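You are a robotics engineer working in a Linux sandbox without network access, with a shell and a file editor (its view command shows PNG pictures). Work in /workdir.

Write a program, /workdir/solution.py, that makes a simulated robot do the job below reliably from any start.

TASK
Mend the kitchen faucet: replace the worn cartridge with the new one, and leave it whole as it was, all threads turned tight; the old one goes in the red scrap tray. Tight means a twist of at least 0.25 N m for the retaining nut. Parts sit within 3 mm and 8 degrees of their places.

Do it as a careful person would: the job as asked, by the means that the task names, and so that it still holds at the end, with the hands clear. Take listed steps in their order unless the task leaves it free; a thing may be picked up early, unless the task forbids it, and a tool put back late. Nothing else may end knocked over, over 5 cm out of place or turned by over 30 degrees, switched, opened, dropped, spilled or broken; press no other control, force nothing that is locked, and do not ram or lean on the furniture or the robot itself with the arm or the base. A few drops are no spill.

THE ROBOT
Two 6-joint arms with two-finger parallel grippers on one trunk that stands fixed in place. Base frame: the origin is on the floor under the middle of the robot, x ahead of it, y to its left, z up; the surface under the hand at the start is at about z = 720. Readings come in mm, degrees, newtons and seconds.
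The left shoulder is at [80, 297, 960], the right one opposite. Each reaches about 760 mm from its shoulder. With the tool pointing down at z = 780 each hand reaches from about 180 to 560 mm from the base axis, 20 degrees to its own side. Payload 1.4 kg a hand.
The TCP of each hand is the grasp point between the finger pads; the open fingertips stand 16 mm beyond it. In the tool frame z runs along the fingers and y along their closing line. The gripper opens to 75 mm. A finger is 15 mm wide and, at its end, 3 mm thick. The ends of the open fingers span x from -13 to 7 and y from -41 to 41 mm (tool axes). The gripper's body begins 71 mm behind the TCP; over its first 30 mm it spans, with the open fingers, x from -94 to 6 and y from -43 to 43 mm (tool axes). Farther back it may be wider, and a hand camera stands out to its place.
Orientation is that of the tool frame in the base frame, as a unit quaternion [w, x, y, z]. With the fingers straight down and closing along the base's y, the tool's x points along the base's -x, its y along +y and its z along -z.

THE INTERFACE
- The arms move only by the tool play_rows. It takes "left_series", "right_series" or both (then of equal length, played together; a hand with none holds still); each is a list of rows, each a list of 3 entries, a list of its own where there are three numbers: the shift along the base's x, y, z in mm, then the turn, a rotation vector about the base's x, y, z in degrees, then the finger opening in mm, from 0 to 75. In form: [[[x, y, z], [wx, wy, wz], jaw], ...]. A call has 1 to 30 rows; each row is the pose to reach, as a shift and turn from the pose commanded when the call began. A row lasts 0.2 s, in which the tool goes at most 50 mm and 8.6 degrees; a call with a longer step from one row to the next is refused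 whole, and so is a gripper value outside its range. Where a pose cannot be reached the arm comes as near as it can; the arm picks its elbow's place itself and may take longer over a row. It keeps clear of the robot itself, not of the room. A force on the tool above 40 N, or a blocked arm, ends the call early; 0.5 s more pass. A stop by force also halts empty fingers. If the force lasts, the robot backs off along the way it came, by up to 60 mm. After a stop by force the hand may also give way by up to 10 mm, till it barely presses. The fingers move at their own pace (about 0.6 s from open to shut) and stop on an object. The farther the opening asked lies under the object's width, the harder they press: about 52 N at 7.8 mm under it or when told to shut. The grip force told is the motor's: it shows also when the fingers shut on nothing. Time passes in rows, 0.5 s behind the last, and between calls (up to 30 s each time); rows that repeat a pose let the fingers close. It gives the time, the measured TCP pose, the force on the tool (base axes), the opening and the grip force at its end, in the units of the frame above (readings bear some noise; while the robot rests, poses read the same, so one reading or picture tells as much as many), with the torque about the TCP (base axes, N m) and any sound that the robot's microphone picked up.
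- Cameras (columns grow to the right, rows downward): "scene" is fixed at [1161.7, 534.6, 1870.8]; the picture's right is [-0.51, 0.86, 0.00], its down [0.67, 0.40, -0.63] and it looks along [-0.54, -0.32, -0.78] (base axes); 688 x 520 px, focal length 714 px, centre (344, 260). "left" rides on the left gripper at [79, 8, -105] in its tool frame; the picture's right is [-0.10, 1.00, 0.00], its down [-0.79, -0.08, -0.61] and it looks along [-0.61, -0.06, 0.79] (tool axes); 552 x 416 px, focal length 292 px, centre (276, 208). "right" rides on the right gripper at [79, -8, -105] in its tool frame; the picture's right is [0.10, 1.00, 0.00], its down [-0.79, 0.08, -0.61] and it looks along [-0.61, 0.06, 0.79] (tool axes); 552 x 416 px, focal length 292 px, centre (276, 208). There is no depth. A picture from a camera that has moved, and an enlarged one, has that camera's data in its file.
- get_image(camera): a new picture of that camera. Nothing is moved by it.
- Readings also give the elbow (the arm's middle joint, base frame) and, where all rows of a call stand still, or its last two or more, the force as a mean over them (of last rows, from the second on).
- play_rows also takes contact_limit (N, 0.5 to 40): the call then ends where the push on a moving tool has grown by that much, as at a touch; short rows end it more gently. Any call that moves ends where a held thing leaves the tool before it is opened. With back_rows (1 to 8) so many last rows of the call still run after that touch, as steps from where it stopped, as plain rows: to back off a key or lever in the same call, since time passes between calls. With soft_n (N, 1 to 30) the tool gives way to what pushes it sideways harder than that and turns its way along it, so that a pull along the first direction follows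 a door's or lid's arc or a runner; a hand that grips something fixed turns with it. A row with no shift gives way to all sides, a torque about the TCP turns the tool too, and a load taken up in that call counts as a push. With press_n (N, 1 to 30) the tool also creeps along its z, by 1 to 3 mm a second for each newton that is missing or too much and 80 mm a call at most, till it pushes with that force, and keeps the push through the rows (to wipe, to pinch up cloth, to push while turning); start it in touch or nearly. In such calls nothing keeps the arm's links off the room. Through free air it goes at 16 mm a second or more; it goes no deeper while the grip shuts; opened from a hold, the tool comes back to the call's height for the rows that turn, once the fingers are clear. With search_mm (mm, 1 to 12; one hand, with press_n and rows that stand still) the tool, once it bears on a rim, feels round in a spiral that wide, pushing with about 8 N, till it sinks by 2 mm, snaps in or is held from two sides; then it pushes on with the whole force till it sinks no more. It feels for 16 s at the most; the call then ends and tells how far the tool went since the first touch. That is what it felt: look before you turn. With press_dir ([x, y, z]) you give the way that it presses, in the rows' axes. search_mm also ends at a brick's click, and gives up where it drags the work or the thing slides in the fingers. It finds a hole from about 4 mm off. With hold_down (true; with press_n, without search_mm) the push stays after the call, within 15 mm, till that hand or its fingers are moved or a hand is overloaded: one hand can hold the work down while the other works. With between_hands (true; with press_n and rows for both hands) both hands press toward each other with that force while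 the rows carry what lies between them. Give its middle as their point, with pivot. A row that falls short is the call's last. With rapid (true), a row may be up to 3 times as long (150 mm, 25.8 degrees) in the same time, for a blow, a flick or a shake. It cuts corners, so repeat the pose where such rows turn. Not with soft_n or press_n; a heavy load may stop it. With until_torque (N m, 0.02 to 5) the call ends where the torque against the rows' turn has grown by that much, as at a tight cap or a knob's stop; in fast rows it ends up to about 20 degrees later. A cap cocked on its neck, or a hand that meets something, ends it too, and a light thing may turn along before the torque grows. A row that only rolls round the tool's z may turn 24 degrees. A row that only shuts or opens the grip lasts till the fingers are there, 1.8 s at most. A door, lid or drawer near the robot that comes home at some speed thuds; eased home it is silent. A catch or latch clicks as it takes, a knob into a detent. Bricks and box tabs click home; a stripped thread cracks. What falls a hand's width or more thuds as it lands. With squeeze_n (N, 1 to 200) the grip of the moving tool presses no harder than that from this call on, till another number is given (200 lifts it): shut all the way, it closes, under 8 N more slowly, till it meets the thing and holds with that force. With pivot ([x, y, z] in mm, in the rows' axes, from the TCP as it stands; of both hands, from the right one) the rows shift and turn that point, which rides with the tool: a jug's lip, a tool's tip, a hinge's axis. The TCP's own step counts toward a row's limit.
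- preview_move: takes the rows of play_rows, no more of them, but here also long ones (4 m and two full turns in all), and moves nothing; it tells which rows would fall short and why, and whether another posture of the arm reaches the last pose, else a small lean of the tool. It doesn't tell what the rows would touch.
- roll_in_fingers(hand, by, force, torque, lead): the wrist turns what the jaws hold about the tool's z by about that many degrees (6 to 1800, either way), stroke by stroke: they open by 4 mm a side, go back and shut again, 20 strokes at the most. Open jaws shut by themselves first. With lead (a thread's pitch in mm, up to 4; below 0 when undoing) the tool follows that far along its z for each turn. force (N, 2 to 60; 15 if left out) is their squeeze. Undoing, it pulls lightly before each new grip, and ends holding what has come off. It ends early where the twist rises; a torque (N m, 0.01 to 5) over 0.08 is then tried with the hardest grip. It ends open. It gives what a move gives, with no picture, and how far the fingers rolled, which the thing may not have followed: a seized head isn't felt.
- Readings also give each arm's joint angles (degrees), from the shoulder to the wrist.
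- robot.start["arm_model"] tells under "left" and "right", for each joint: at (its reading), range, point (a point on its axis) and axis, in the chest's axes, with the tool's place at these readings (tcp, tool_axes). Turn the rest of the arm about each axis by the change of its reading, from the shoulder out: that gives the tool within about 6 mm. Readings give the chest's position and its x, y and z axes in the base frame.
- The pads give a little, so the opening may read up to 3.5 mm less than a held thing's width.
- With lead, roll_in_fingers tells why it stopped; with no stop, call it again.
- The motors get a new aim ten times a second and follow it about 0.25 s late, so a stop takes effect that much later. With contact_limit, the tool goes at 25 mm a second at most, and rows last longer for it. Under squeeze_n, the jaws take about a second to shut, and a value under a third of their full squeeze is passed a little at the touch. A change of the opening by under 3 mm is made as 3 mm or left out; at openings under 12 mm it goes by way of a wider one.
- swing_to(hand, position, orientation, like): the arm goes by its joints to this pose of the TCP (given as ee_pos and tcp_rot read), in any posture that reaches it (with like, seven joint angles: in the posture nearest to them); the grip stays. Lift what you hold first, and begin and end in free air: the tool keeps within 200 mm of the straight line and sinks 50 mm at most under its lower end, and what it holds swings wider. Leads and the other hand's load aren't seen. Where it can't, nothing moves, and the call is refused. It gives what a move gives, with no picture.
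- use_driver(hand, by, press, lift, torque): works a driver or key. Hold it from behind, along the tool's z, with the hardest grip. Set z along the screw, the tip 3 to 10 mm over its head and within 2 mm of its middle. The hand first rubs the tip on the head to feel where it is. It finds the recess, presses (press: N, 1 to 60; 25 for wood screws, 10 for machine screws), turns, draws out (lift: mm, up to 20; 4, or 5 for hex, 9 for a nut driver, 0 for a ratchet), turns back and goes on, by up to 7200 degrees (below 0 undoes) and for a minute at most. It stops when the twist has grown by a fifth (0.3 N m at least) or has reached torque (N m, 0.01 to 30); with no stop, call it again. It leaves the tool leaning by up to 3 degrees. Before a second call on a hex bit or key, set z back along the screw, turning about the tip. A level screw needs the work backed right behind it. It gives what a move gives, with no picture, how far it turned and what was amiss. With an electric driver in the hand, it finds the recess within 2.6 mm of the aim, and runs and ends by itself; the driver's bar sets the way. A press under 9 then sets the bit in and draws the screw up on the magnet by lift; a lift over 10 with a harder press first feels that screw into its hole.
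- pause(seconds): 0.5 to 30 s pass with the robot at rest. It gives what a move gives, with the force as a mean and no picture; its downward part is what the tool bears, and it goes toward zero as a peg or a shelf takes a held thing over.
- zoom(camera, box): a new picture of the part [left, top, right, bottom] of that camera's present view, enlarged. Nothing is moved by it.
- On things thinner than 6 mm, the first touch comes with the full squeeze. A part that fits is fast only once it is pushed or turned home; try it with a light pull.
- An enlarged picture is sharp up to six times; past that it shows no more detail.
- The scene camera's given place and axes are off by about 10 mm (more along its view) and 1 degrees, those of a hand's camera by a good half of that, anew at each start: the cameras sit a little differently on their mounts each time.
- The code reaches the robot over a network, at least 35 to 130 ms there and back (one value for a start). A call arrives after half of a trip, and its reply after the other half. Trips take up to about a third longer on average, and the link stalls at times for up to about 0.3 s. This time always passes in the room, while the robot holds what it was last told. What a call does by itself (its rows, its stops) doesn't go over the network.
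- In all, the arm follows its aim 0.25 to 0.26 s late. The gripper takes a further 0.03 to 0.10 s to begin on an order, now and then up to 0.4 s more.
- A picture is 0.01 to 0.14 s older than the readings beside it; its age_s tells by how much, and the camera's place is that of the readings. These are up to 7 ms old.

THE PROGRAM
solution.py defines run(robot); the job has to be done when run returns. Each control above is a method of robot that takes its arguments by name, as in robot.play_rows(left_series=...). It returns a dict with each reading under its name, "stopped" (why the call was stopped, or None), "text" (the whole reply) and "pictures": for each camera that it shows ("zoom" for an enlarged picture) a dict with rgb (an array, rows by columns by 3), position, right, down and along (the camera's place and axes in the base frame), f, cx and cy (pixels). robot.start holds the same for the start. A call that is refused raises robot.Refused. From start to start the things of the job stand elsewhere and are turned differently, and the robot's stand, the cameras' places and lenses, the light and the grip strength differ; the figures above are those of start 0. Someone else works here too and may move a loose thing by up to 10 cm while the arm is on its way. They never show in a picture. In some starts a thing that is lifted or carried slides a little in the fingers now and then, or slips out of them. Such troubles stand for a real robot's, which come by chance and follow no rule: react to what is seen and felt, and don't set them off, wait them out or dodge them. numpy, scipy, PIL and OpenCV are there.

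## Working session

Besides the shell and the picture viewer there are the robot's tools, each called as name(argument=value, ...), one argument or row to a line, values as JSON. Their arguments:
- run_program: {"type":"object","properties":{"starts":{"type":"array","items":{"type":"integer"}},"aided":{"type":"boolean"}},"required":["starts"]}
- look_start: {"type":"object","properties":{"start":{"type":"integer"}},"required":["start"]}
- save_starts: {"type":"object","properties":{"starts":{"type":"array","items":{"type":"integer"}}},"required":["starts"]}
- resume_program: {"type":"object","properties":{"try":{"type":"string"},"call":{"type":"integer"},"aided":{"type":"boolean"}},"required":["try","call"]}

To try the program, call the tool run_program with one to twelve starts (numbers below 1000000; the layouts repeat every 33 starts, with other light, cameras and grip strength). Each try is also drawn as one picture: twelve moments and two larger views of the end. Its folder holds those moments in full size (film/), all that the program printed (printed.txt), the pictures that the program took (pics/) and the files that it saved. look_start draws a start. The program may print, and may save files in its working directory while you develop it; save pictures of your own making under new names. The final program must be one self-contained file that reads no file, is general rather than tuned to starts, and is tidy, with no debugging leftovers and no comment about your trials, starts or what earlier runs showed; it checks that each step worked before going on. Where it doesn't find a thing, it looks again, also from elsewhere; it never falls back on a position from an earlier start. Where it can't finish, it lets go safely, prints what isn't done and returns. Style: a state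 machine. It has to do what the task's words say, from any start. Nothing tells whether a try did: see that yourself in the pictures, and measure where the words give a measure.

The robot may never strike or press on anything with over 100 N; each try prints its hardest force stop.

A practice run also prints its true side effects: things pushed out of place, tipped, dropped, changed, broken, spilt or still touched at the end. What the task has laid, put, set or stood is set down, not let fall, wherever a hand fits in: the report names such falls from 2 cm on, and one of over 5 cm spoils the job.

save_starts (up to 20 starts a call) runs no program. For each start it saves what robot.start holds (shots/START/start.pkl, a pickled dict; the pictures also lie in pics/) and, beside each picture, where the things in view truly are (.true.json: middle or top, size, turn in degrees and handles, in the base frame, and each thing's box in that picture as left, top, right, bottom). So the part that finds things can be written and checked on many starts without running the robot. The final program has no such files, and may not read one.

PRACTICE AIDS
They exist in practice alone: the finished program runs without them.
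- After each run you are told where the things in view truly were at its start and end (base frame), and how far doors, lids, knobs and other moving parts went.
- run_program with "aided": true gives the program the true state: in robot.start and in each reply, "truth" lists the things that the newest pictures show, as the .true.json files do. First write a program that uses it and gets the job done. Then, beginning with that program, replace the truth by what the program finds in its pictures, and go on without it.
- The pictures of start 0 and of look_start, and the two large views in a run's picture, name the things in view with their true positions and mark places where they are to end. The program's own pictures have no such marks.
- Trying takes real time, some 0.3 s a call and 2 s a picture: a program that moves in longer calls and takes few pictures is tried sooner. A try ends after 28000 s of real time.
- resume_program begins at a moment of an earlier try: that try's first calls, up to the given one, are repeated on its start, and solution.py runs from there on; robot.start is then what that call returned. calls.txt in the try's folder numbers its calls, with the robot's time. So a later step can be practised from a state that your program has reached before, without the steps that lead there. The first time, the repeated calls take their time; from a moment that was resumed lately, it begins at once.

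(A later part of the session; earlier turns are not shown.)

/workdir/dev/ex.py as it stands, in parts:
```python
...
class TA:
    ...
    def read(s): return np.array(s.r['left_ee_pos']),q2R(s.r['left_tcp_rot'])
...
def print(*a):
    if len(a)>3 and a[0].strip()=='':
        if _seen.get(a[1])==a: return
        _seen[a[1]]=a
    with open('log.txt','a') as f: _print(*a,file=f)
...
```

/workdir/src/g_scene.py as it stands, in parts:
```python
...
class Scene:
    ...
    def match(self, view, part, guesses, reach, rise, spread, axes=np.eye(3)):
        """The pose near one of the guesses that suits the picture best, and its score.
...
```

View /workdir/tmp/m.png

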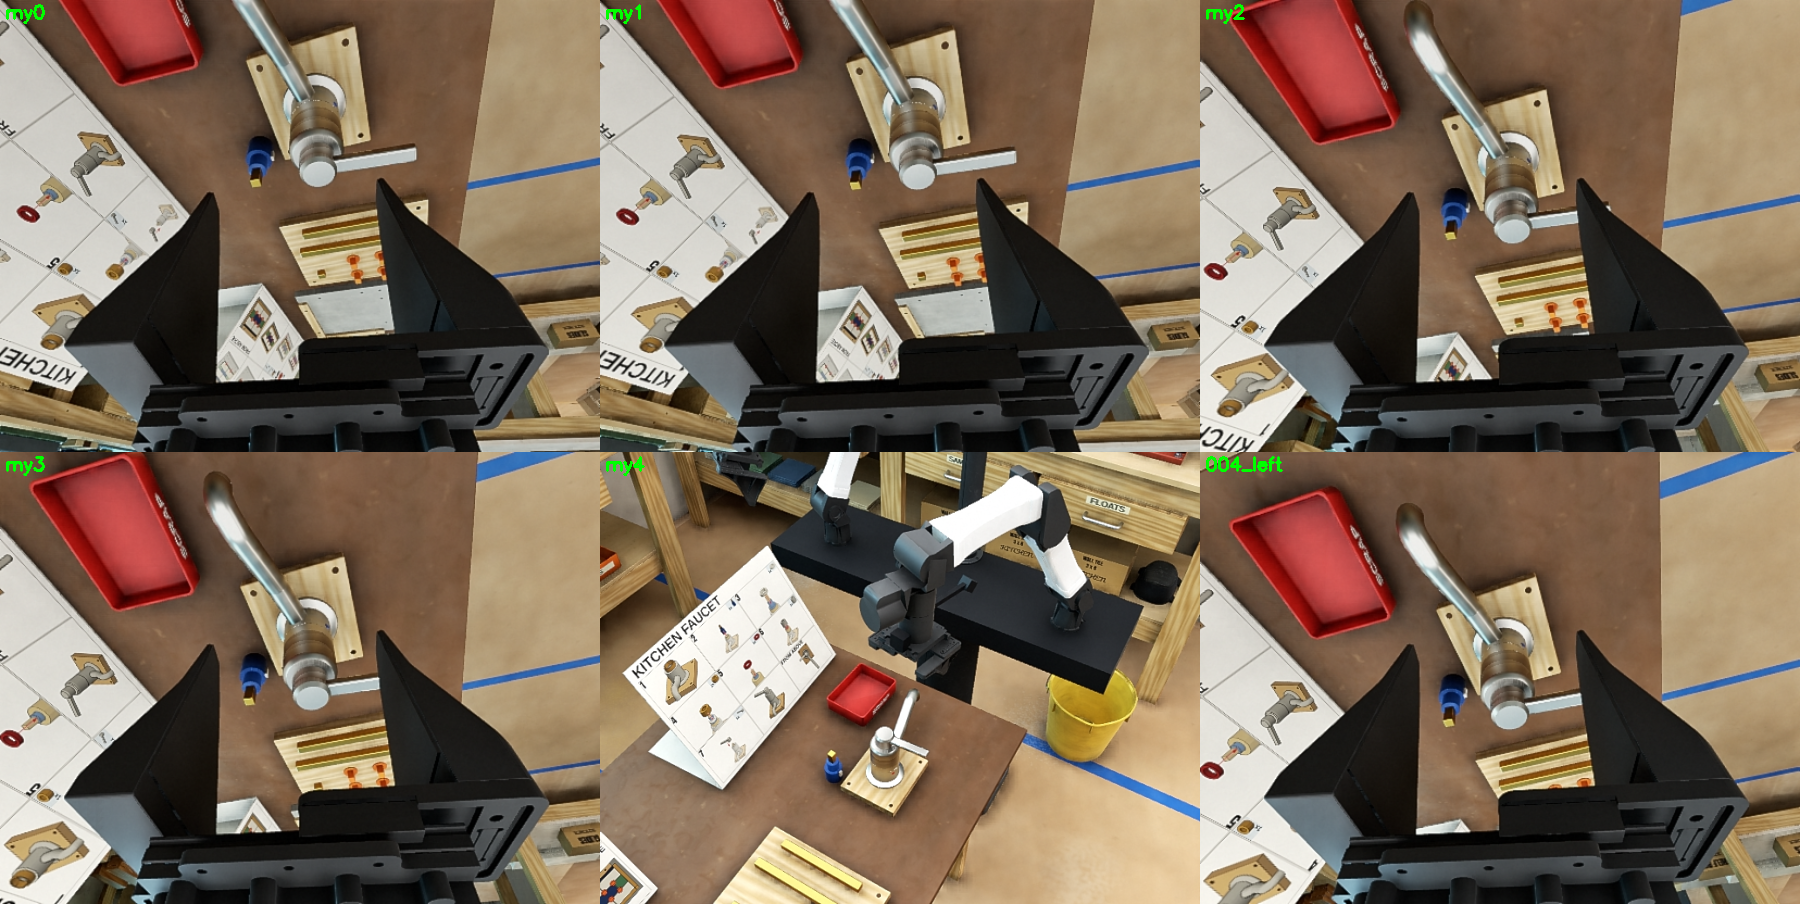

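```bash
cd /workdir; cat > tmp/p9.py <<'X'
import glob,re,numpy as np
rows=[];n=0
for d in sorted(glob.glob('/workdir/runs/03[1-7]_start*')):
    try: L=open(d+'/log.txt').read().split('\n')
    except: continue
    last=''
    for i,l in enumerate(L):
        if l.startswith('#'): last=l
        m=re.match(r'\s+fit@(\d+) (\S+) group \[(.*?)\] \[(.*?)\] score (\S+)',l)
        if m:
            p=np.array(m.group(3).split(),float); sc=float(m.group(5)); n+=1
            if sc<.45 or np.linalg.norm(p)>4.5: print(d[-12:],m.group(1),m.group(2),p,sc,'|',re.sub(r'\s+',' ',last)[:110])
print(n)
X
python tmp/p9.py | cut -c1-220 | tail -70
```

```text
/031_start18 46 look_at/faucet_in [ 2.11 -3.77  1.7 ] 0.72 | #45 85s advance/lift p [ -0.7 2.9 171.4] [-53.4 17.9 -1.7] e [ 0.6 0.3 -3.8] F [-0.6, -0.3, -1.1] Mz 0.0 gap 3
/031_start40 42 look_at/faucet_in [-0.5  -4.02 -1.96] 0.67 | #41 77s advance/take p [ -5. 4.7 147.3] [-54.3 22.1 -1.3] e [-2.5 0.6 1.2] F [0.3, -0.3, 0.8] Mz -0.02 gap 56.
/031_start40 272 look_at/faucet_in [-1.17 -4.16 -1.76] 0.74 | #271 480s mount/press p [ -0.4 0.9 120.6] [-80. 29.6 -0.3] e [ -0.4 -1.1 -32.4] F [0.3, -0.7, 0.9] Mz -0.02 ga
/031_start40 274 look_at/faucet_in [-1.34 -4.67 -1.49] 0.77 | #273 487s push_home/press p [ 0. 1.1 119.4] [-79.4 28.8 0.2] e [-0. 0.1 -0.2] F [0.0, 1.0, 3.4] Mz 0.0 gap 22.
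/031_start42 354 look_at/faucet_in [-3.34 -0.47 -1.3 ] 0.21 | #353 684s advance/mount p [ -2. 1.5 171.7] [-29.8 11.8 0.4] e [-0.7 0.6 -0.3] F [1.4, -0.3, -0.2] Mz 0.02 gap 
s/031_start6 176 look_at/faucet_in [ 0.34  3.7  -0.77] 0.13 | #175 348s advance/take p [ -9.5 1.8 172.6] [-9.7 12.1 -0.1] e [-1.7 0.4 2.5] F [1.4, -0.7, 0.4] Mz -0.01 gap 5
s/031_start6 264 look_at/faucet_in [-2.69  1.7  -2.48] 0.23 | #263 485s advance/mount p [ -1.9 5. 153.7] [-51.1 19.7 0.7] e [ 0.7 2. -0.7] F [1.6, -0.6, -0.8] Mz 0.02 gap 2
s/031_start6 314 look_at/faucet_in [-3.43 -1.   -2.02] 0.23 | #313 558s advance/mount p [ -4.8 0.3 171.5] [-10.3 10.9 0.5] e [-1.4 -0.5 -1.3] F [2.2, -0.3, -1.1] Mz 0.01 ga
/031_start72 7 calibrate/faucet_in [5.52 1.99 1.82] 0.64 | #17 43s calibrate/calibrate p [ -3.2 -39. 198.1] [89.5 5.4 -0.1] e [ 0.1 -0.3 -1.9] F [1.8, -0.9, 0.0] Mz 0.0 
/031_start72 239 look_at/faucet_in [-1.86 -3.98 -1.02] 0.74 | #238 464s mount/press p [ 0.9 4.4 142.1] [-90.7 37.9 0.4] e [ 0.5 -2.2 -6. ] F [0.3, 0.5, 3.0] Mz -0.04 gap 23
/031_start72 253 look_at/faucet_in [-2.14 -3.79 -1.54] 0.74 | #252 488s mount/press p [ 0.6 4.8 141.9] [-90.6 38.5 0.7] e [ 0.1 -2.1 -6.4] F [-0.4, 1.6, 3.3] Mz -0.05 gap 2
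s/032_start7 40 look_at/faucet_in [ 1.03 -4.47  0.29] 0.51 | #39 71s advance/take p [ -7. 11.5 194.8] [-54.4 19.7 -0.1] e [ 0.9 0.2 -2.5] F [-0.3, -0.2, -1.0] Mz 0.06 gap 
s/032_start7 48 look_at/faucet_in [ 1.26 -4.42  0.67] 0.69 | #47 85s advance/lift p [ -1.5 2.7 169.2] [-53. 22.1 -1.8] e [ 0.4 -0.5 -5.2] F [0.7, 0.3, -2.6] Mz 0.01 gap 35
s/032_start7 116 look_at/faucet_in [ 0.85 -4.93 -0.22] 0.63 | #114 198s on_the_faucet/overlook p [-103. 57.8 266.2] [-75.1 9.8 -0. ] e [ 1.8 0.3 -1.6] F [0.0, -0.3, -0.9] M
s/032_start7 149 look_at/faucet_in [ 0.63 -5.17 -0.22] 0.62 | #147 243s on_the_faucet/overlook p [-103.8 57.5 266.5] [-75.2 9.9 0.2] e [ 1. 0. -1.2] F [0.7, 0.9, -0.4] Mz 0
s/032_start7 182 look_at/faucet_in [ 0.52 -5.08 -0.28] 0.62 | #180 287s on_the_faucet/overlook p [-103.3 58.6 266.9] [-75.2 9.6 0.3] e [ 1.5 1.1 -0.9] F [0.3, 0.5, -0.9] Mz
s/032_start7 215 look_at/faucet_in [ 1.01 -4.39 -0.07] 0.63 | #213 332s on_the_faucet/overlook p [-102.8 58. 267.9] [-75.1 9.8 0.4] e [2. 0.5 0.2] F [1.4, -0.8, 0.7] Mz 0.0
s/032_start7 248 look_at/faucet_in [ 0.64 -4.88 -0.38] 0.63 | #246 378s on_the_faucet/overlook p [-103.1 57.7 265.9] [-75.2 9.7 0.4] e [ 1.7 0.2 -1.9] F [0.4, -0.2, -0.1] M
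s/032_start7 281 look_at/faucet_in [ 0.73 -4.84 -0.3 ] 0.62 | #279 424s on_the_faucet/overlook p [-104.1 58.4 266.3] [-75.1 9.4 0. ] e [ 0.7 0.9 -1.5] F [0.3, 0.9, -1.3] Mz
s/032_start7 314 look_at/faucet_in [ 0.71 -5.06 -0.31] 0.61 | #312 470s on_the_faucet/overlook p [-103.1 58.7 266.6] [-74.8 9.8 0.1] e [ 1.7 1.2 -1.2] F [0.8, -0.5, -0.5] M
s/032_start7 347 look_at/faucet_in [ 0.56 -5.09 -0.16] 0.62 | #345 516s on_the_faucet/overlook p [-103.4 58.7 265.4] [-75.1 9.6 0.4] e [ 1.4 1.2 -2.4] F [0.2, -0.2, -0.8] M
s/032_start7 380 look_at/faucet_in [ 0.18 -5.2  -0.71] 0.62 | #378 562s on_the_faucet/overlook p [-103.4 57.9 266.8] [-75.2 9.9 0.4] e [ 1.4 0.4 -0.9] F [-0.3, 0.5, -0.9] M
s/032_start7 413 look_at/faucet_in [ 0.82 -5.08 -0.64] 0.62 | #411 608s on_the_faucet/overlook p [-102.9 59.2 267.5] [-75. 9.7 0.2] e [ 1.9 1.7 -0.2] F [0.7, 0.2, 0.0] Mz -
/033_start45 42 look_at/faucet_in [-0.71 -4.13 -1.88] 0.62 | #41 78s advance/take p [ -1.7 2.8 149.1] [-52.8 14.4 -1.7] e [-0.3 0.3 3. ] F [-0.5, 0.2, -0.3] Mz 0.02 gap 56
/037_start24 18 calibrate/faucet_in [3.11 0.52 3.33] 0.05 | #30 61s calibrate/calibrate p [ 57.4 120.3 220. ] [-63.9 15.3 0.7] e [-2.1 -3.4 -2.2] F [-2.8, 0.7, -1.0] Mz 0
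/037_start24 20 calibrate/faucet_in [ 3.12 -4.04  1.94] 0.12 | #30 61s calibrate/calibrate p [ 57.4 120.3 220. ] [-63.9 15.3 0.7] e [-2.1 -3.4 -2.2] F [-2.8, 0.7, -1.0] Mz 0
/037_start24 22 calibrate/faucet_in [-0.34 -1.89  3.86] 0.13 | #30 61s calibrate/calibrate p [ 57.4 120.3 220. ] [-63.9 15.3 0.7] e [-2.1 -3.4 -2.2] F [-2.8, 0.7, -1.0] Mz 0
/037_start24 27 calibrate/faucet_in [-0.54  4.92  0.78] 0.07 | #30 61s calibrate/calibrate p [ 57.4 120.3 220. ] [-63.9 15.3 0.7] e [-2.1 -3.4 -2.2] F [-2.8, 0.7, -1.0] Mz 0
/037_start24 29 calibrate/faucet_in [-1.7   4.07 -2.88] 0.12 | #30 61s calibrate/calibrate p [ 57.4 120.3 220. ] [-63.9 15.3 0.7] e [-2.1 -3.4 -2.2] F [-2.8, 0.7, -1.0] Mz 0
/037_start24 31 calibrate/faucet_in [ 4.    0.84 -0.24] 0.25 | #30 61s calibrate/calibrate p [ 57.4 120.3 220. ] [-63.9 15.3 0.7] e [-2.1 -3.4 -2.2] F [-2.8, 0.7, -1.0] Mz 0
/037_start27 292 look_at/faucet_in [2.97 0.64 3.1 ] 0.11 | #291 510s advance/mount p [ -7.9 3.1 149.8] [-10.9 26.3 0.6] e [-3.1 2.2 -4. ] F [1.7, -1.0, -1.1] Mz 0.0 gap 
/037_start28 290 look_at/faucet_in [ 3.21 -5.34  2.3 ] 0.72 | #289 536s advance/mount p [ -2.3 4.9 173.3] [-11.1 16. 1.3] e [ 0.2 4.2 -2.9] F [-0.7, 0.6, -1.4] Mz 0.01 gap 
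1593
```

```bash
cd /workdir && wc -l src/*.py && cat dev/final.sh dev/sol.sh && cat src/a_geometry.py src/b_model.py src/c_arm.py
```

```text
  132 src/a_geometry.py
  153 src/b_model.py
  138 src/c_arm.py
  186 src/d_view.py
  166 src/e_track.py
  180 src/f_parts.py
  394 src/g_scene.py
  188 src/h_plan.py
  328 src/i_job.py
 1865 total
#!/bin/bash
cd /workdir; cat src/*.py > solution.py; python -c "import ast;ast.parse(open('solution.py').read())"; wc solution.py
#!/bin/bash
# sol.sh 'drive args'
cat > /workdir/solution.py <<X
exec(open('/workdir/dev/hooks.py').read())
M=module(); hook(M)
def run(robot):
    drive(M,robot,$1)
X
cd /workdir; python -c "
exec(open('/workdir/dev/hooks.py').read()); M=module()"
"""Replaces the worn cartridge of the kitchen faucet, with the left arm and its camera.

Places are given in the faucet's frame: the origin lies on the table under the faucet's axis,
and the axes are those of the robot's base. Units are mm, degrees, N and N m.
A pose is a 4 x 4 matrix; a part's own frame has its origin in the middle of its underside.
"""
from collections import namedtuple
from contextlib import suppress
from enum import Enum
from itertools import product
from operator import attrgetter

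import cv2
import numpy as np
from numpy.linalg import inv, norm
from scipy import ndimage
from scipy.optimize import least_squares
from scipy.spatial.transform import Rotation

UP = np.array([0.0, 0.0, 1.0])
FINGERS_DOWN = np.diag([-1.0, 1.0, -1.0])
FINGERTIP = np.array([5.3, 0.0, 16.0])
PAD = np.array([1.0, 0.0, 11.0])
EASY_UP = np.array([-0.242, 0.0, -0.970])  # upward in the tool's frame, when the hand is most at ease
WIDE_OPEN = 75.0
ROBOT_FRONT = 165.0
ROOM_COLOUR = np.array([1.18, 1.0, 0.79])
BOARD_TOP = 18.0
BOARD_HOLES = np.array([[x, y, BOARD_TOP] for x in (-58, 58) for y in (-48, 48)])


class Trouble(Exception):
    """A step did not work. Its weight tells how much of the patience with that step it uses up."""

    weight = 1


class Missing(Trouble):
    """A thing was looked for from all sides in vain."""

    weight = 4


class Slipped(Trouble):
    """The held part has left the fingers."""


# ---------------------------------------------------------------- geometry

def turn(vector):
    return Rotation.from_rotvec(vector, degrees=True).as_matrix()


def turn_vector(rotation):
    return Rotation.from_matrix(rotation).as_rotvec(degrees=True)


def pose(position=(0, 0, 0), rotation=None):
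    result = np.eye(4)
    result[:3, 3] = position
    if rotation is not None:
        result[:3, :3] = rotation
    return result


def upright(position, yaw=0.0):
    return pose(position, turn([0, 0, yaw]))


def shifted(frame, shift):
    return pose(shift) @ frame


def apply(frame, points):
    return np.asarray(points, float) @ frame[:3, :3].T + frame[:3, 3]


def unit(vectors):
    return vectors / norm(vectors, axis=-1, keepdims=True)


def heading(vector):
    return np.degrees(np.arctan2(vector[1], vector[0]))


def along(angle):
    """Level unit vectors with these headings."""
    angle = np.radians(angle)
    return np.stack([np.cos(angle), np.sin(angle), 0 * angle], -1)


def wrapped(angle, period=360.0):
    return (angle + period / 2) % period - period / 2


def tilt_of(frame):
    return np.degrees(np.arccos(np.clip(frame[2, 2], -1, 1)))


def hand_pose(position, yaw, pitch, roll=0.0):
    """The tool pointing down, its fingers leaning toward the heading yaw by pitch."""
    rotation = Rotation.from_euler("ZYX", [yaw, -pitch, roll], degrees=True).as_matrix()
    return pose(position, rotation @ FINGERS_DOWN)


def hand_angles(tool):
    return Rotation.from_matrix(tool[..., :3, :3] @ FINGERS_DOWN).as_euler("ZYX", degrees=True) * [1, -1, 1]


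def between(start, end, shift, twist):
    """Poses on the straight way to the end, at most so many mm and degrees apart."""
    line, vector = end[:3, 3] - start[:3, 3], turn_vector(end[:3, :3] @ start[:3, :3].T)
    count = int(max(norm(line) / shift, norm(vector) / twist)) + 1
    return [pose(start[:3, 3] + line * share, turn(vector * share) @ start[:3, :3])
            for share in np.arange(1, count + 1) / count]


def as_rows(start, poses, opening):
    return [[(goal[:3, 3] - start[:3, 3]).tolist(), turn_vector(goal[:3, :3] @ start[:3, :3].T).tolist(),
             float(opening)] for goal in poses]


def tool_reading(reply, side="left"):
    w, x, y, z = reply[side + "_tcp_rot"]
    return pose(reply[side + "_ee_pos"], Rotation.from_quat([x, y, z, w]).as_matrix())


def camera_reading(picture):
    axes = np.array([picture["right"], picture["down"], picture["along"]], float).T
    return pose(picture["position"], Rotation.from_matrix(axes).as_matrix())


# ---------------------------------------------------------------- the arm's model

class ArmModel:
    """Kinematics of the left arm, and how its true pose differs from the one that is read.

    The unknowns are the faucet's place, each joint's offset and its sag under gravity, and the
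    camera's seat on the hand. They are fitted to sightings of known points of the faucet.
    """

    JOINTS = [0, 1, 3, 4, 5, 6]
    MASSES = np.array([0, 0, 1.25, 0.95, 0.4, 0.45, 0.25])
    SPREAD = np.r_[300, 300, 20, [2.0] * 6, [0.3] * 6, [5.0] * 3, [0.5] * 3]
    BACKLASH = 0.15
    LEAST_ELBOW = 21.0
    LEVER = 120.0  # mm of shift that count as much as a radian of turn

    def __init__(self, start):
        model = start["arm_model"]["left"]
        chest = np.array(start["chest position"])
        self.zero = np.array(model["at"])[self.JOINTS]
        self.points = np.array(model["point"])[self.JOINTS] + chest
        self.axes = unit(np.array(model["axis"], float)[self.JOINTS])
        self.cross = np.cross(np.eye(3), self.axes[:, None])
        self.tool = pose(np.array(model["tcp"]) + chest,
                         Rotation.from_matrix(np.array(model["tool_axes"]).T).as_matrix())
        self.low, self.high = (np.array(model["range"], float)[self.JOINTS] + [2, -2]).T
        self.low[2] = self.LEAST_ELBOW
        self.picture = start["pictures"]["left"]
        self.gains = white_balance(self.picture["rgb"])
        self.read_mount = inv(tool_reading(start)) @ camera_reading(self.picture)
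        self.guess = np.r_[0, 0, 720, np.zeros(18)]
        self.fitted = self.guess.copy()
        self.local = np.eye(4)

    @property
    def shoulder(self):
        return self.points[0] - self.fitted[:3]

    @property
    def front(self):
        """The x at which the robot's own body ends."""
        return ROBOT_FRONT - self.fitted[0]

    def chain(self, joints):
        """Tool poses, joint points and joint axes for rows of joint angles, in the base frame."""
        angles = np.radians(joints - self.zero)[:, :, None, None]
        turns = np.eye(3) + np.sin(angles) * self.cross + (1 - np.cos(angles)) * (self.cross @ self.cross)
        link = np.tile(np.eye(4), (len(joints), 1, 1))
        step, points, axes = link.copy(), [], []
        for i, (point, axis) in enumerate(zip(self.points, self.axes)):
            points.append(link[:, :3, :3] @ point + link[:, :3, 3])
            axes.append(link[:, :3, :3] @ axis)
            step[:, :3, :3], step[:, :3, 3] = turns[:, i], point - turns[:, i] @ point
            link = link @ step
        return link @ self.tool, np.stack(points, 1), np.stack(axes, 1)

    def true_joints(self, joints, fitted):
        tools, points, axes = self.chain(joints)
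        lumps = np.concatenate([points, tools[:, None, :3, 3]], 1)
        masses = np.triu(np.tile(self.MASSES, (6, 1)), 1)
        moments = masses @ lumps - masses.sum(1)[:, None] * points
        torques = (axes * np.cross(moments, -9.81e-3 * UP)).sum(2)
        return joints + fitted[3:9] + fitted[9:15] * torques

    def true_tools(self, joints, fitted):
        return self.local @ pose(-fitted[:3]) @ self.chain(self.true_joints(joints, fitted))[0]

    def corrected(self, joints, reading):
        """The true tool pose that goes with a read one."""
        return (self.true_tools(joints[None], self.fitted) @ inv(self.chain(joints[None])[0]))[0] @ reading

    def mount(self, fitted=None):
        fitted = self.fitted if fitted is None else fitted
        return shifted(self.read_mount, fitted[15:18]) @ pose(rotation=turn(fitted[18:21]))

    def solve(self, goals):
        """Joint angles that bring the tool nearest to each goal, and by how many mm they miss."""
        goals = np.asarray(goals)
        bearing = heading((goals[:, :3, 3] - self.shoulder).T)
        joints = np.tile([0.0, 40, 90, 30, 90, 0], (len(goals), 1))
        joints[:, 0] = -bearing
        joints[:, 5] = np.clip(wrapped(heading(-goals[:, :3, 1].T) + 90 - bearing), self.low[5], self.high[5])
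        miss, unsolved = np.zeros(len(goals)), np.arange(len(goals))
        for _ in range(40):
            step, miss[unsolved] = self.step_toward(goals[unsolved], joints[unsolved])
            size = abs(step).max(1)
            joints[unsolved] = np.clip(joints[unsolved] + step / np.maximum(1, size / 20)[:, None], self.low, self.high)
            unsolved = unsolved[size > 0.002 + 0.02 * miss[unsolved]]
            if not unsolved.size:
                break
        return joints, miss

    def step_toward(self, goals, joints):
        """The changes of the joint angles that lead toward the goals, and how far off these still are."""
        tools, points, axes = self.chain(self.true_joints(joints, self.fitted))
        goals = pose(self.fitted[:3]) @ inv(self.local) @ goals
        twist = np.radians(turn_vector(goals[:, :3, :3] @ tools[:, :3, :3].transpose(0, 2, 1)))
        error = np.c_[goals[:, :3, 3] - tools[:, :3, 3], self.LEVER * twist]
        slopes = np.concatenate([np.cross(axes, tools[:, None, :3, 3] - points), self.LEVER * axes], 2)
        for _ in range(3):
            normal = slopes @ slopes.transpose(0, 2, 1) + 10 * np.eye(6)
            step = np.degrees(np.linalg.solve(normal, slopes @ error[..., None]))[..., 0]
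            slopes[(joints <= self.low) & (step < 0) | (joints >= self.high) & (step > 0)] = 0
        return step, norm(error, axis=1)

    def ease(self, goals):
        """How far each pose keeps from the end of the arm's reach and roll, in degrees."""
        joints, miss = self.solve(goals)
        room = np.minimum(joints - self.low, self.high - joints).min(1)
        return np.where(miss < 0.5, room, -miss - 1)

    def viewpoints(self, target, distances, yaws, pitches):
        """Tool poses within easy reach, high over everything, whose camera sees the target."""
        poses, mount, bearing = [], self.mount(), heading(target - self.shoulder)
        for distance, yaw, pitch, side in product(distances, yaws, pitches, (0, -0.3, 0.3)):
            hand = hand_pose([0, 0, 0], bearing + yaw, pitch)
            poses.append(shifted(hand, target - apply(hand @ mount, distance * unit(np.array([side, -0.28, 1])))))
        poses = np.array(poses)
        eyes = (poses @ mount)[:, :3, 3]
        return poses[(poses[:, 2, 3] > 185) & (eyes[:, 0] > self.front) & (eyes[:, 1] > -160) & (self.ease(poses) > 6)]

    def misses(self, view, points, pixels, joints, fitted):
        """For rows of joint angles, how far the points would be seen from their pixels, in radians."""
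        offset = inv(self.chain(view.joints[None])[0][0]) @ view.reading
        cameras = self.true_tools(joints, fitted) @ offset @ self.mount(fitted)
        seen = (points - cameras[:, None, :3, 3]) @ cameras[:, :3, :3]
        return (seen[..., :2] / seen[..., 2:] - (pixels - view.centre) / view.focal).reshape(len(joints), -1)

    def fit(self, sightings, tips=None):
        """Fits the unknowns to sightings, each a view, known points, and their pixels in the view.

        tips gives the fingertips' places in the tool's frame and their bearings from the camera.
        """
        whiteners = []
        for view, points, pixels in sightings:
            loose = view.joints + np.r_[np.zeros((1, 6)), self.BACKLASH * np.eye(6)]
            spread = self.misses(view, points, pixels, loose, self.fitted)
            spread = spread[1:] - spread[0]
            whiteners.append(inv(np.linalg.cholesky(spread.T @ spread + 4e-4 ** 2 * np.eye(pixels.size))))

        def residuals(fitted):
            seen = [whiten @ self.misses(*sighting, sighting[0].joints[None], fitted)[0]
                    for whiten, sighting in zip(whiteners, sightings)]
            if tips:
                points = apply(inv(self.mount(fitted)), tips[0])
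                seen.append((points[:, :2] / points[:, 2:] - tips[1]).ravel() / 7e-4)
            return np.concatenate(seen + [(fitted - self.guess) / self.SPREAD])

        rough = least_squares(residuals, self.fitted, x_scale=self.SPREAD, max_nfev=10)
        self.fitted = least_squares(residuals, rough.x, x_scale=self.SPREAD, max_nfev=10,
                                    loss="soft_l1", f_scale=3).x


# ---------------------------------------------------------------- moving the arm

class Arm:
    """Moves the left hand to true poses in the faucet's frame and takes its pictures."""

    def __init__(self, robot):
        self.robot = robot
        self.model = ArmModel(robot.start)
        self.reply = robot.start
        self.command = tool_reading(self.reply)
        self.opening = WIDE_OPEN
        self.holding = False
        self.snapped = False

    @property
    def joints(self):
        return np.array(self.reply["left_joint angles"])[ArmModel.JOINTS]

    @property
    def tool(self):
        return self.model.corrected(self.joints, tool_reading(self.reply))

    @property
    def aim(self):
        """The true pose that is commanded now; the soft arm rests a little off it."""
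        return self.model.corrected(self.joints, self.command)

    @property
    def gap(self):
        return self.reply["left_finger_gap"]

    @property
    def force(self):
        return np.array(self.reply["left_ft_force"])

    @property
    def twist(self):
        return self.reply["left_moment"][2]

    def play(self, poses, **options):
        """Plays read poses as rows. Returns whether they ran to their end."""
        for first in range(0, len(poses), 30):
            batch = poses[first:first + 30]
            self.reply = self.robot.play_rows(left_series=as_rows(self.command, batch, self.opening), **options)
            self.command, reading = batch[-1], tool_reading(self.reply)
            self.snapped |= "snap" in self.reply["text"]
            short = "out of reach" in self.reply["text"]
            if self.reply["stopped"] or short:
                self.command = reading
            elif "press_n" in options:
                self.command = shifted(self.command, UP * ((reading - self.command)[2, 3] - 2 - options["press_n"] / 3))
            if self.holding and self.gap < self.holding:
                self.holding = False
                raise Slipped("a part slipped out of the fingers")
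            if short:
                raise Trouble("the arm cannot get where it should")
            if self.reply["stopped"]:
                return False
        return True

    def follow(self, goals, **options):
        """Goes through true poses, one a row."""
        joints, miss = self.model.solve(goals)
        if miss[-1] > 15 or miss.max() > 45:
            raise Trouble("a place is out of reach")
        poses = [self.command]
        for goal in self.model.chain(joints)[0]:
            poses += between(poses[-1], goal, 49, 8.5)
        return self.play(poses[1:], **options)

    def move(self, *goals, step=35.0, twist=7.5, **options):
        """Goes straight to each goal in turn, by at most step mm and twist degrees a row."""
        rows, last = [], self.aim
        for goal in goals:
            shift, angles = goal[:3, 3] - last[:3, 3], hand_angles(last)
            change = hand_angles(goal) - angles
            count = int(max(norm(shift) / step, norm(change) / twist)) + 1
            rows += [hand_pose(last[:3, 3] + shift * share, *(angles + change * share))
                     for share in np.arange(1, count + 1) / count]
            last = goal
        return self.follow(rows + [last], **options)

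    def allow_for_lag(self, share):
        """Takes a share of the tool's lag as lasting, so that the next moves make up for it."""
        lag = tool_reading(self.reply) @ inv(self.command)
        place = self.command[:3, 3] + share * (apply(lag, self.command[:3, 3]) - self.command[:3, 3])
        self.command = pose(place, turn(share * turn_vector(lag[:3, :3])) @ self.command[:3, :3])

    def travel(self, goal, height):
        """Goes to a goal by way of a height that is clear of everything."""
        over = [shifted(end, UP * max(0.0, height - end[2, 3])) for end in (self.aim, goal)]
        if not self.move(*over, goal, goal):
            raise Trouble("the hand met something on its way")
        self.allow_for_lag(0.4)

    def nudge(self, shift, **options):
        return self.move(shifted(self.aim, shift), **options)

    def settle(self, goal, within, tries=3):
        """Creeps up to a goal in free air."""
        for _ in range(tries):
            if norm((goal - self.tool)[:3, 3]) < within:
                break
            if norm((goal - self.aim)[:3, 3]) < within + 1:
                self.allow_for_lag(0.6)
            if not self.move(goal, step=5):
                raise Trouble("the hand met something")

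    def press(self, goals, force):
        """Goes through the poses while the tool sinks as far as a push of this force takes it."""
        level = UP * (self.aim - goals[0])[2, 3]
        return self.follow(shifted(np.array(goals), level), press_n=force, press_dir=[0, 0, -1])

    def rest(self):
        self.play([self.command] * 4)

    def grip(self, opening):
        self.opening, self.holding = opening, False
        self.rest()

    def look(self, around=None, radius=45.0):
        """A picture from the hand; with points given, enlarged to show radius mm around them."""
        if around is None:
            picture = self.robot.get_image(camera="left")["pictures"]["left"]
        else:
            whole = self.model.picture
            size = np.array(whole["rgb"].shape[1::-1])
            seen = apply(inv(self.tool @ self.model.mount()), np.atleast_2d(around))
            pixels = seen[:, :2] / seen[:, 2:] * whole["f"] + [whole["cx"], whole["cy"]]
            margin = radius * whole["f"] / seen[:, 2:]
            low, high = (pixels - margin).min(0), (pixels + margin).max(0)
            extent = size * np.clip(((high - low) / size).max(), 1 / 6, 1)
            corner = np.clip((low + high - extent) / 2, 0, size - extent)
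            box = np.r_[corner, corner + extent].astype(int).tolist()
            picture = self.robot.zoom(camera="left", box=box)["pictures"]["zoom"]
        return View(picture, self.model, self.joints, self.gap)
```

```bash
cd /workdir && cat src/d_view.py src/e_track.py
```

```text
# ---------------------------------------------------------------- pictures

class View:
    """A picture from the hand's camera, with the true poses of tool and camera."""

    def __init__(self, picture, model, joints, gap):
        self.rgb = (picture["rgb"] * model.gains).astype(np.float32)
        self.smooth, self.fields = cv2.GaussianBlur(self.rgb, (0, 0), 0.7), {}
        self.focal, self.centre = picture["f"], np.array([picture["cx"], picture["cy"]], float)
        self.joints, self.gap = joints, gap
        self.reading = camera_reading(picture) @ inv(model.read_mount)
        self.place(model)

    def place(self, model):
        self.tool = model.corrected(self.joints, self.reading)
        self.camera = self.tool @ model.mount()

    @property
    def eye(self):
        return self.camera[:3, 3]

    def pixels(self, points):
        seen = apply(inv(self.camera), points)
        return seen[..., :2] / np.maximum(seen[..., 2:], 1) * self.focal + self.centre

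    def on_plane(self, pixels, height):
        flat = (np.asarray(pixels, float) - self.centre) / self.focal
        rays = np.concatenate([flat, np.ones_like(flat[..., :1])], -1) @ self.camera[:3, :3].T
        return self.eye + rays * (height - self.eye[2]) / np.minimum(rays[..., 2:], -1e-3)

    def frames(self, points):
        pixels = self.pixels(points)
        return ((pixels > 3) & (pixels < np.array(self.rgb.shape[1::-1]) - 3)).all(-1)

    def shows(self, points):
        """Which points lie in the picture and not behind the hand."""
        inside = self.frames(points)
        eye, ends = apply(inv(self.tool), self.eye), apply(inv(self.tool), points)
        rays = ends - eye
        for distance in np.arange(85.0, 175.0, 3.0):
            x, y, z = np.moveaxis(eye + rays * np.minimum(1, distance / norm(rays, axis=-1, keepdims=True)), -1, 0)
            back, out = FINGERTIP[2] + 1 - z, abs(y) - self.gap / 2
            finger = (back > 0) & (out > -0.5) & (out < 6 + 0.45 * back) & (x < 11) & (x > -7 - 0.9 * back)
            inside &= ~(finger | (z < -62) & (x < 15))
        return inside

    def edge_field(self, blur):
        """For each pixel, three numbers that tell how clear an edge lies there, and which way."""
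        if blur not in self.fields:
            image = cv2.GaussianBlur(self.rgb, (0, 0), blur)
            x, y = (cv2.Sobel(image, -1, *order, scale=blur / 8) for order in ((1, 0), (0, 1)))
            xx, yy, xy = (x * x).sum(2), (y * y).sum(2), (x * y).sum(2)
            scale = 1 / (xx + yy + 9)
            self.fields[blur] = -1.5 * (xx + yy) * scale, 2.5 * (xx - yy) * scale, 5 * xy * scale
        return self.fields[blur]

    def colours(self, points, image=None):
        """Colours at an array of points with two or three dimensions."""
        pixels = (self.pixels(points) - 0.5).astype(np.float32)
        grid = pixels if pixels.ndim == 3 else pixels[None]
        found = cv2.remap(self.rgb if image is None else image, grid, None, cv2.INTER_LINEAR,
                          borderMode=cv2.BORDER_REPLICATE)
        return found if pixels.ndim == 3 else found[0]


def level_grid(middle, half, step):
    line = np.arange(-half, half + step / 2, step)
    x, y = np.meshgrid(line, line, indexing="ij")
    return np.stack([x, y, 0 * x], -1) + middle


def white_balance(rgb):
    """The gains that take a camera's colour cast out, judged by a picture of the room."""
    lit = rgb[(rgb.max(2) < 250) & (rgb[..., 1] > 60)].astype(float)
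    return np.clip(ROOM_COLOUR / np.median(lit / lit[:, 1:2], 0), 0.8, 1.25)


def is_wood(rgb):
    r, g, b = np.moveaxis(rgb + 1, -1, 0)
    return (r > 90) & (g > 0.68 * r) & (g < 1.04 * r) & (b < 0.88 * g)


def is_red(rgb):
    r, g, b = np.moveaxis(rgb + 3, -1, 0)
    return (r > 40) & (r > 1.85 * g) & (b > 0.7 * g)


def is_blue(rgb):
    r, g, b = np.moveaxis(rgb + 3, -1, 0)
    return (b > 40) & (b > 2 * r) & (b > 1.4 * g)


def is_pale(rgb):
    r, g, b = np.moveaxis(rgb + 3, -1, 0)
    return (g > 70) & (r < 1.22 * b) & (b < 1.5 * r)


def is_brass(rgb):
    r, g, b = np.moveaxis(rgb + 3, -1, 0)
    return (r > 50) & (b < 0.56 * g) & (g < 1.05 * r)


def is_olive(rgb):
    r, g, b = np.moveaxis(rgb + 3, -1, 0)
    return (r < 150) & (g > 0.74 * r) & (b < 0.8 * g)


def bare_table(view, grid, sample, slack=1.0):
    """Which points of a grid show the table's own colour, taken as the commonest in a sample of them."""
    shown, logs = view.shows(grid), np.log(view.colours(grid, view.smooth) + 4)
    if not (shown & sample).any():
        return np.zeros_like(shown)
    r, g, b = np.moveaxis(logs - np.median(logs[shown & sample], 0), -1, 0) / slack
    return shown & (abs(r - g) < 0.11) & (abs(b - g) < 0.15) & (g > -0.8) & (g < 0.25)


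def outline_filled(mask):
    """The convex hull of a mask's largest patch."""
    labels, count = ndimage.label(ndimage.binary_opening(mask, np.ones((3, 3))))
    if not count:
        raise Trouble("the table cannot be made out")
    cells = np.argwhere(labels == np.bincount(labels[labels > 0]).argmax())[:, ::-1].astype(np.int32)
    return cv2.fillConvexPoly(np.zeros(mask.shape, np.uint8), cv2.convexHull(cells), 1) > 0


def find_fingertips(views, model):
    """The fingertips' places in the tool's frame, and their bearings from the camera.

    The fingers are what stays dark and colourless in all the views.
    """
    places = FINGERTIP + np.array([[0, side * (views[0].gap / 2 + 1.5), 0] for side in (-1, 1)])
    bearings = []
    for tip in apply(inv(model.mount()), places):
        grid = level_grid([*(tip[:2] / tip[2]), 1], 0.08, 0.001)
        patches = [np.where(view.frames(rays := apply(view.camera, 100 * grid)), view.colours(rays) @ [1, 0, -1], -50)
                   for view in views]
        warmth = cv2.GaussianBlur(np.minimum(np.max(patches, 0), 60), (0, 0), 1.5)
        labels, _ = ndimage.label(warmth < 32)
        finger = grid[labels == np.bincount(labels[:, -1], minlength=2)[1:].argmax() + 1]
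        end = finger[finger[:, 1] < finger[:, 1].min(initial=1) + 0.008]
        if not 20 < len(end) < 300:
            return None
        bearings.append([end[:, 0].mean(), end[:, 1].min()])
    return places, np.array(bearings)


def find_board_holes(view, middle, within):
    """Places and pixels of the board's holes, if its middle lies within so far of a point."""
    step, light = 0.8, view.rgb[..., 0] + view.rgb[..., 1] + 8
    grid = level_grid([*middle[:2], BOARD_TOP], within + 70, step)
    plan = np.log(view.colours(grid, light))
    radius = norm(level_grid([0, 0, 0], 7.2, step), axis=2)
    depth = (cv2.erode(plan, ((radius > 5.2) & (radius < 6.6)).astype(np.uint8))
             - cv2.dilate(plan, (radius < 2).astype(np.uint8)))
    depth = cv2.GaussianBlur(depth, (0, 0), 1)
    peaks = grid[(depth == ndimage.maximum_filter(depth, 9)) & (depth > 0.25)]
    patch = level_grid([0, 0, 0], 6.6, 0.3)
    radius = norm(patch, axis=2)
    rim, spots = (radius > 5.2) & (radius < 6.5), []
    for spot in peaks:
        for _ in range(2):
            seen = view.colours(spot + patch, light)
            bright, dark = np.median(seen[rim]), np.median(seen[radius < 2])
            weight = np.clip(((bright - seen) / max(bright - dark, 1) - 0.3) / 0.4, 1e-6, 1) * (radius < 5.5)
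            spot = spot + np.average(patch, (0, 1), np.repeat(weight[..., None], 3, 2))
        around = spot + 6 * along(np.arange(0, 360, 20))
        if (2.9 < 0.3 * np.sqrt(weight.sum() / np.pi) < 4.8 and is_wood(view.colours(around)).mean() > 0.75
                and view.shows(around).all()):
            spots.append(spot)
    spots, best = np.reshape(spots, (-1, 3)), (0, BOARD_HOLES[:0], np.zeros((0, 2)))
    board = level_grid([0, 0, 0], 54, 6).reshape(-1, 3)
    board = board[(norm(board, axis=1) > 44) & (abs(board[:, 1]) < 50)]
    for spot, hole in product(spots, BOARD_HOLES):
        centre = spot - hole
        away = norm((centre - middle)[:2]) / within
        apart = norm(spots[:, None] - BOARD_HOLES - centre, axis=2)
        holes = np.flatnonzero(apart.min(0) < 18)
        top = centre + board + BOARD_TOP * UP
        shade = view.colours(top, light) / np.median(view.colours(spot + patch, light)[rim])
        wood = (is_wood(view.colours(top)) & (abs(shade - 1) < 0.2))[view.shows(top)]
        score = len(holes) - away + 2 * wood.sum() / len(board)
        if away < 1 and wood.sum() > 0.35 * len(wood) and score > best[0]:
            best = score, BOARD_HOLES[holes], view.pixels(spots[apart.argmin(0)[holes]])
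    return best[1:]


# ---------------------------------------------------------------- fitting shapes to pictures

class Shape:
    """A thing's solids and sharp edges.

    tubes: (inner radius, outer radius, bottom, top) round the z axis.
    circles: (radius, x, y, z) of level edges.
    blocks: (lower corners, upper corners) of convex prisms, counter-clockwise.
    balls: (x, y, z, radius) of rounded solids, which show no edges but hide what lies behind them.
    """

    def __init__(self, tubes=(), circles=(), blocks=(), balls=()):
        self.tubes, self.balls, self.faces = tubes, balls, []
        points, tangents = [], []
        for radius, *middle in circles:
            angles = np.linspace(0, 360, 16 + 3 * round(radius), endpoint=False)
            points.append(middle + radius * along(angles))
            tangents.append(along(angles + 90))
        for low, high in blocks:
            next_low, next_high = np.roll(low, -1, 0), np.roll(high, -1, 0)
            for start, end in zip(np.r_[low, high, low], np.r_[next_low, next_high, high]):
                count = round(np.sqrt(norm(end - start)) * 1.8)
                points.append(np.linspace(start, end, count + 2)[1:-1])
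                tangents.append(np.tile(unit(end - start), (count, 1)))
            lid = np.cross(high[1] - high[0], high[2] - high[1])
            normals = unit(np.r_[np.cross(next_low - low, high - low), [lid, -lid]])
            self.faces.append((normals, (normals * np.r_[low, high[:1], low[:1]]).sum(1)))
        self.points, self.tangents = np.concatenate(points), np.concatenate(tangents)

    def edges(self, eye):
        """Points and tangents of the sharp edges and of the round walls' outlines."""
        points, tangents = [self.points], [self.tangents]
        for _, radius, bottom, top in self.tubes:
            spread = np.degrees(np.arccos(min(1.0, radius / norm(eye[:2]))))
            heights = np.linspace(bottom, top, 2 + round((top - bottom) / 2.5))[1:-1, None] * UP
            for side in (-1, 1):
                points.append(radius * along(heading(eye) + side * spread) + heights)
                tangents.append(np.tile(UP, (len(heights), 1)))
        return np.concatenate(points), np.concatenate(tangents)

    def contains(self, points, skin=0.2):
        radii, heights = np.hypot(points[..., 0], points[..., 1]), points[..., 2]
        inside = np.zeros(heights.shape, bool)
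        for inner, outer, bottom, top in self.tubes:
            inside |= (radii >= inner) & (radii < outer - skin) & (heights > bottom) & (heights < top - skin)
        for normals, offsets in self.faces:
            inside |= (points @ normals.T < offsets - skin).all(-1)
        for *middle, radius in self.balls:
            inside |= ((points - middle) ** 2).sum(-1) < radius ** 2
        return inside


class Group:
    """Several shapes, each with its pose, that act as one."""

    def __init__(self, members):
        self.members = members

    def edges(self, eye):
        found = [(shape.edges(apply(inv(frame), eye)), frame) for shape, frame in self.members]
        return (np.concatenate([apply(frame, points) for (points, _), frame in found]),
                np.concatenate([tangents @ frame[:3, :3].T for (_, tangents), frame in found]))

    def contains(self, points):
        return np.any([shape.contains(apply(inv(frame), points)) for shape, frame in self.members], 0)


def prism(sides, half_width, bottom, top):
    corners = half_width / np.cos(np.pi / sides) * along((np.arange(sides) + 0.5) * 360 / sides)
    return corners + bottom * UP, corners + top * UP


def bar(start, end, half_width, bottom, top, rise=0.0):
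    corners = np.array([[start, -half_width, 0], [end, -half_width, rise],
                        [end, half_width, rise], [start, half_width, 0]])
    return corners + bottom * UP, corners + top * UP


def visible_edges(view, shape, frame, others=()):
    """The edge points that the view shows, and the direction across each edge."""
    points, tangents = shape.edges(apply(inv(frame), view.eye))
    points, tangents = apply(frame, points), tangents @ frame[:3, :3].T
    rays = unit(view.eye - points)
    probes = points[:, None] + rays[:, None] * np.geomspace(0.8, 260, 60)[:, None]
    across = np.cross(rays, tangents)
    seen = view.shows(points) & (norm(across, axis=1) > 0.3)
    for solid, place in ((shape, frame), *others):
        seen &= ~solid.contains(apply(inv(place), probes)).any(1)
    return points[seen], unit(across[seen])


def edge_agreement(view, points, across, blur, shifts):
    """For each shift in pixels, how well the picture's edges lie along the given ones, from 0 to 1."""
    a, b, c = view.edge_field(blur)
    pixels = view.pixels(points)
    x, y = unit(view.pixels(points + 0.1 * across) - pixels).T
    column, row = np.moveaxis((pixels + shifts[:, None]).astype(int), -1, 0)
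    at = np.clip(row, 0, a.shape[0] - 1), np.clip(column, 0, a.shape[1] - 1)
    return np.maximum(a[at] + b[at] * (x * x - y * y) + c[at] * 2 * x * y, 0).mean(1)


def search(view, shape, frames, reach, rise, others=()):
    """The best of some poses, each shifted by up to reach mm across the view.

    rise, from 0 to 1, tells how freely the height may change.
    """
    best = -1.0, frames[0]
    for frame in frames:
        points, across = visible_edges(view, shape, frame, others)
        if len(points) < 20:
            continue
        points, across = points[::1 + len(points) // 160], across[::1 + len(points) // 160]
        middle = points.mean(0)
        ray = unit(middle - view.eye)
        side = unit(np.cross(ray, UP + [1e-3, 0, 0]))
        onward = np.cross(side, ray) * [1, 1, rise + 0.005]
        step = max(reach / 20, 0.8 * norm(middle - view.eye) / view.focal)
        shifts = level_grid([0, 0, 0], reach, step).reshape(-1, 3)[:, :2]
        shifts = shifts @ np.array([side, onward / (onward @ np.cross(side, ray))])
        blur = round(max(1.0, 0.7 * step * view.focal / norm(middle - view.eye)))
        scores = edge_agreement(view, points, across, blur, view.pixels(middle + shifts) - view.pixels(middle))
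        if scores.max() > best[0]:
            best = scores.max(), shifted(frame, shifts[scores.argmax()])
    return best[1]


def edge_offsets(view, points, across, window):
    """How far across each edge point the picture's edge lies, and how clear it is, from 0 to 1."""
    pixel = norm(points - view.eye, axis=1).mean() / view.focal
    window = max(window, 2 * pixel)
    offsets = np.arange(-window - 2 * pixel, window + 2 * pixel, pixel / 3)
    colours = view.colours(points[:, None] + offsets[:, None] * across[:, None], view.smooth)
    slope = 3 * norm(ndimage.gaussian_filter1d(colours, 2, axis=1, order=1), axis=2)
    peaks = (slope == ndimage.maximum_filter1d(slope, 5, axis=1)) & (abs(offsets) < window)
    choice = (peaks * np.sqrt(slope) * np.exp(-1.2 * (offsets / window) ** 2)).argmax(1)
    strength = (peaks * slope)[np.arange(len(points)), choice]
    return offsets[choice], strength ** 2 / (strength ** 2 + 16), window


def track(view, shape, frame, spread, others=(), axes=np.eye(3), window=1.8):
    """Fits a shape's pose to the picture's edges. Returns the pose and a score from 0 to 1.

    spread tells how far the pose may be off: three shifts and three turns, in the given axes.
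    """
    start, change = frame, np.zeros(6)
    for share in (1, 0.8, 0.6, 0.45, 0.35, 0.3):
        points, across = visible_edges(view, shape, frame, others)
        if len(points) < 20:
            return start, 0.0
        if share == 1:
            pivot = points.mean(0)
        offsets, clear, width = edge_offsets(view, points, across, max(0.5, window * share))
        slopes = np.c_[across @ axes, np.radians(np.cross(points - pivot - axes @ change[:3], across)) @ axes]
        wanted = offsets + slopes @ change
        for _ in range(4):
            weight = clear / (1 + ((wanted - slopes @ change) / (0.3 * width)) ** 2) ** 2 / (0.7 * width) ** 2
            normal = slopes.T @ (weight[:, None] * slopes) + np.diag(np.power(spread, -2.0))
            change = np.linalg.solve(normal, slopes.T @ (weight * wanted))
        frame = pose(pivot + axes @ change[:3], turn(axes @ change[3:])) @ shifted(start, -pivot)
    points, across = visible_edges(view, shape, frame, others)
    if len(points) < 20:
        return start, 0.0
    blur = round(max(1.0, 0.2 * view.focal / norm(pivot - view.eye)))
    return frame, edge_agreement(view, points, across, blur, np.zeros((1, 2)))[0]
```

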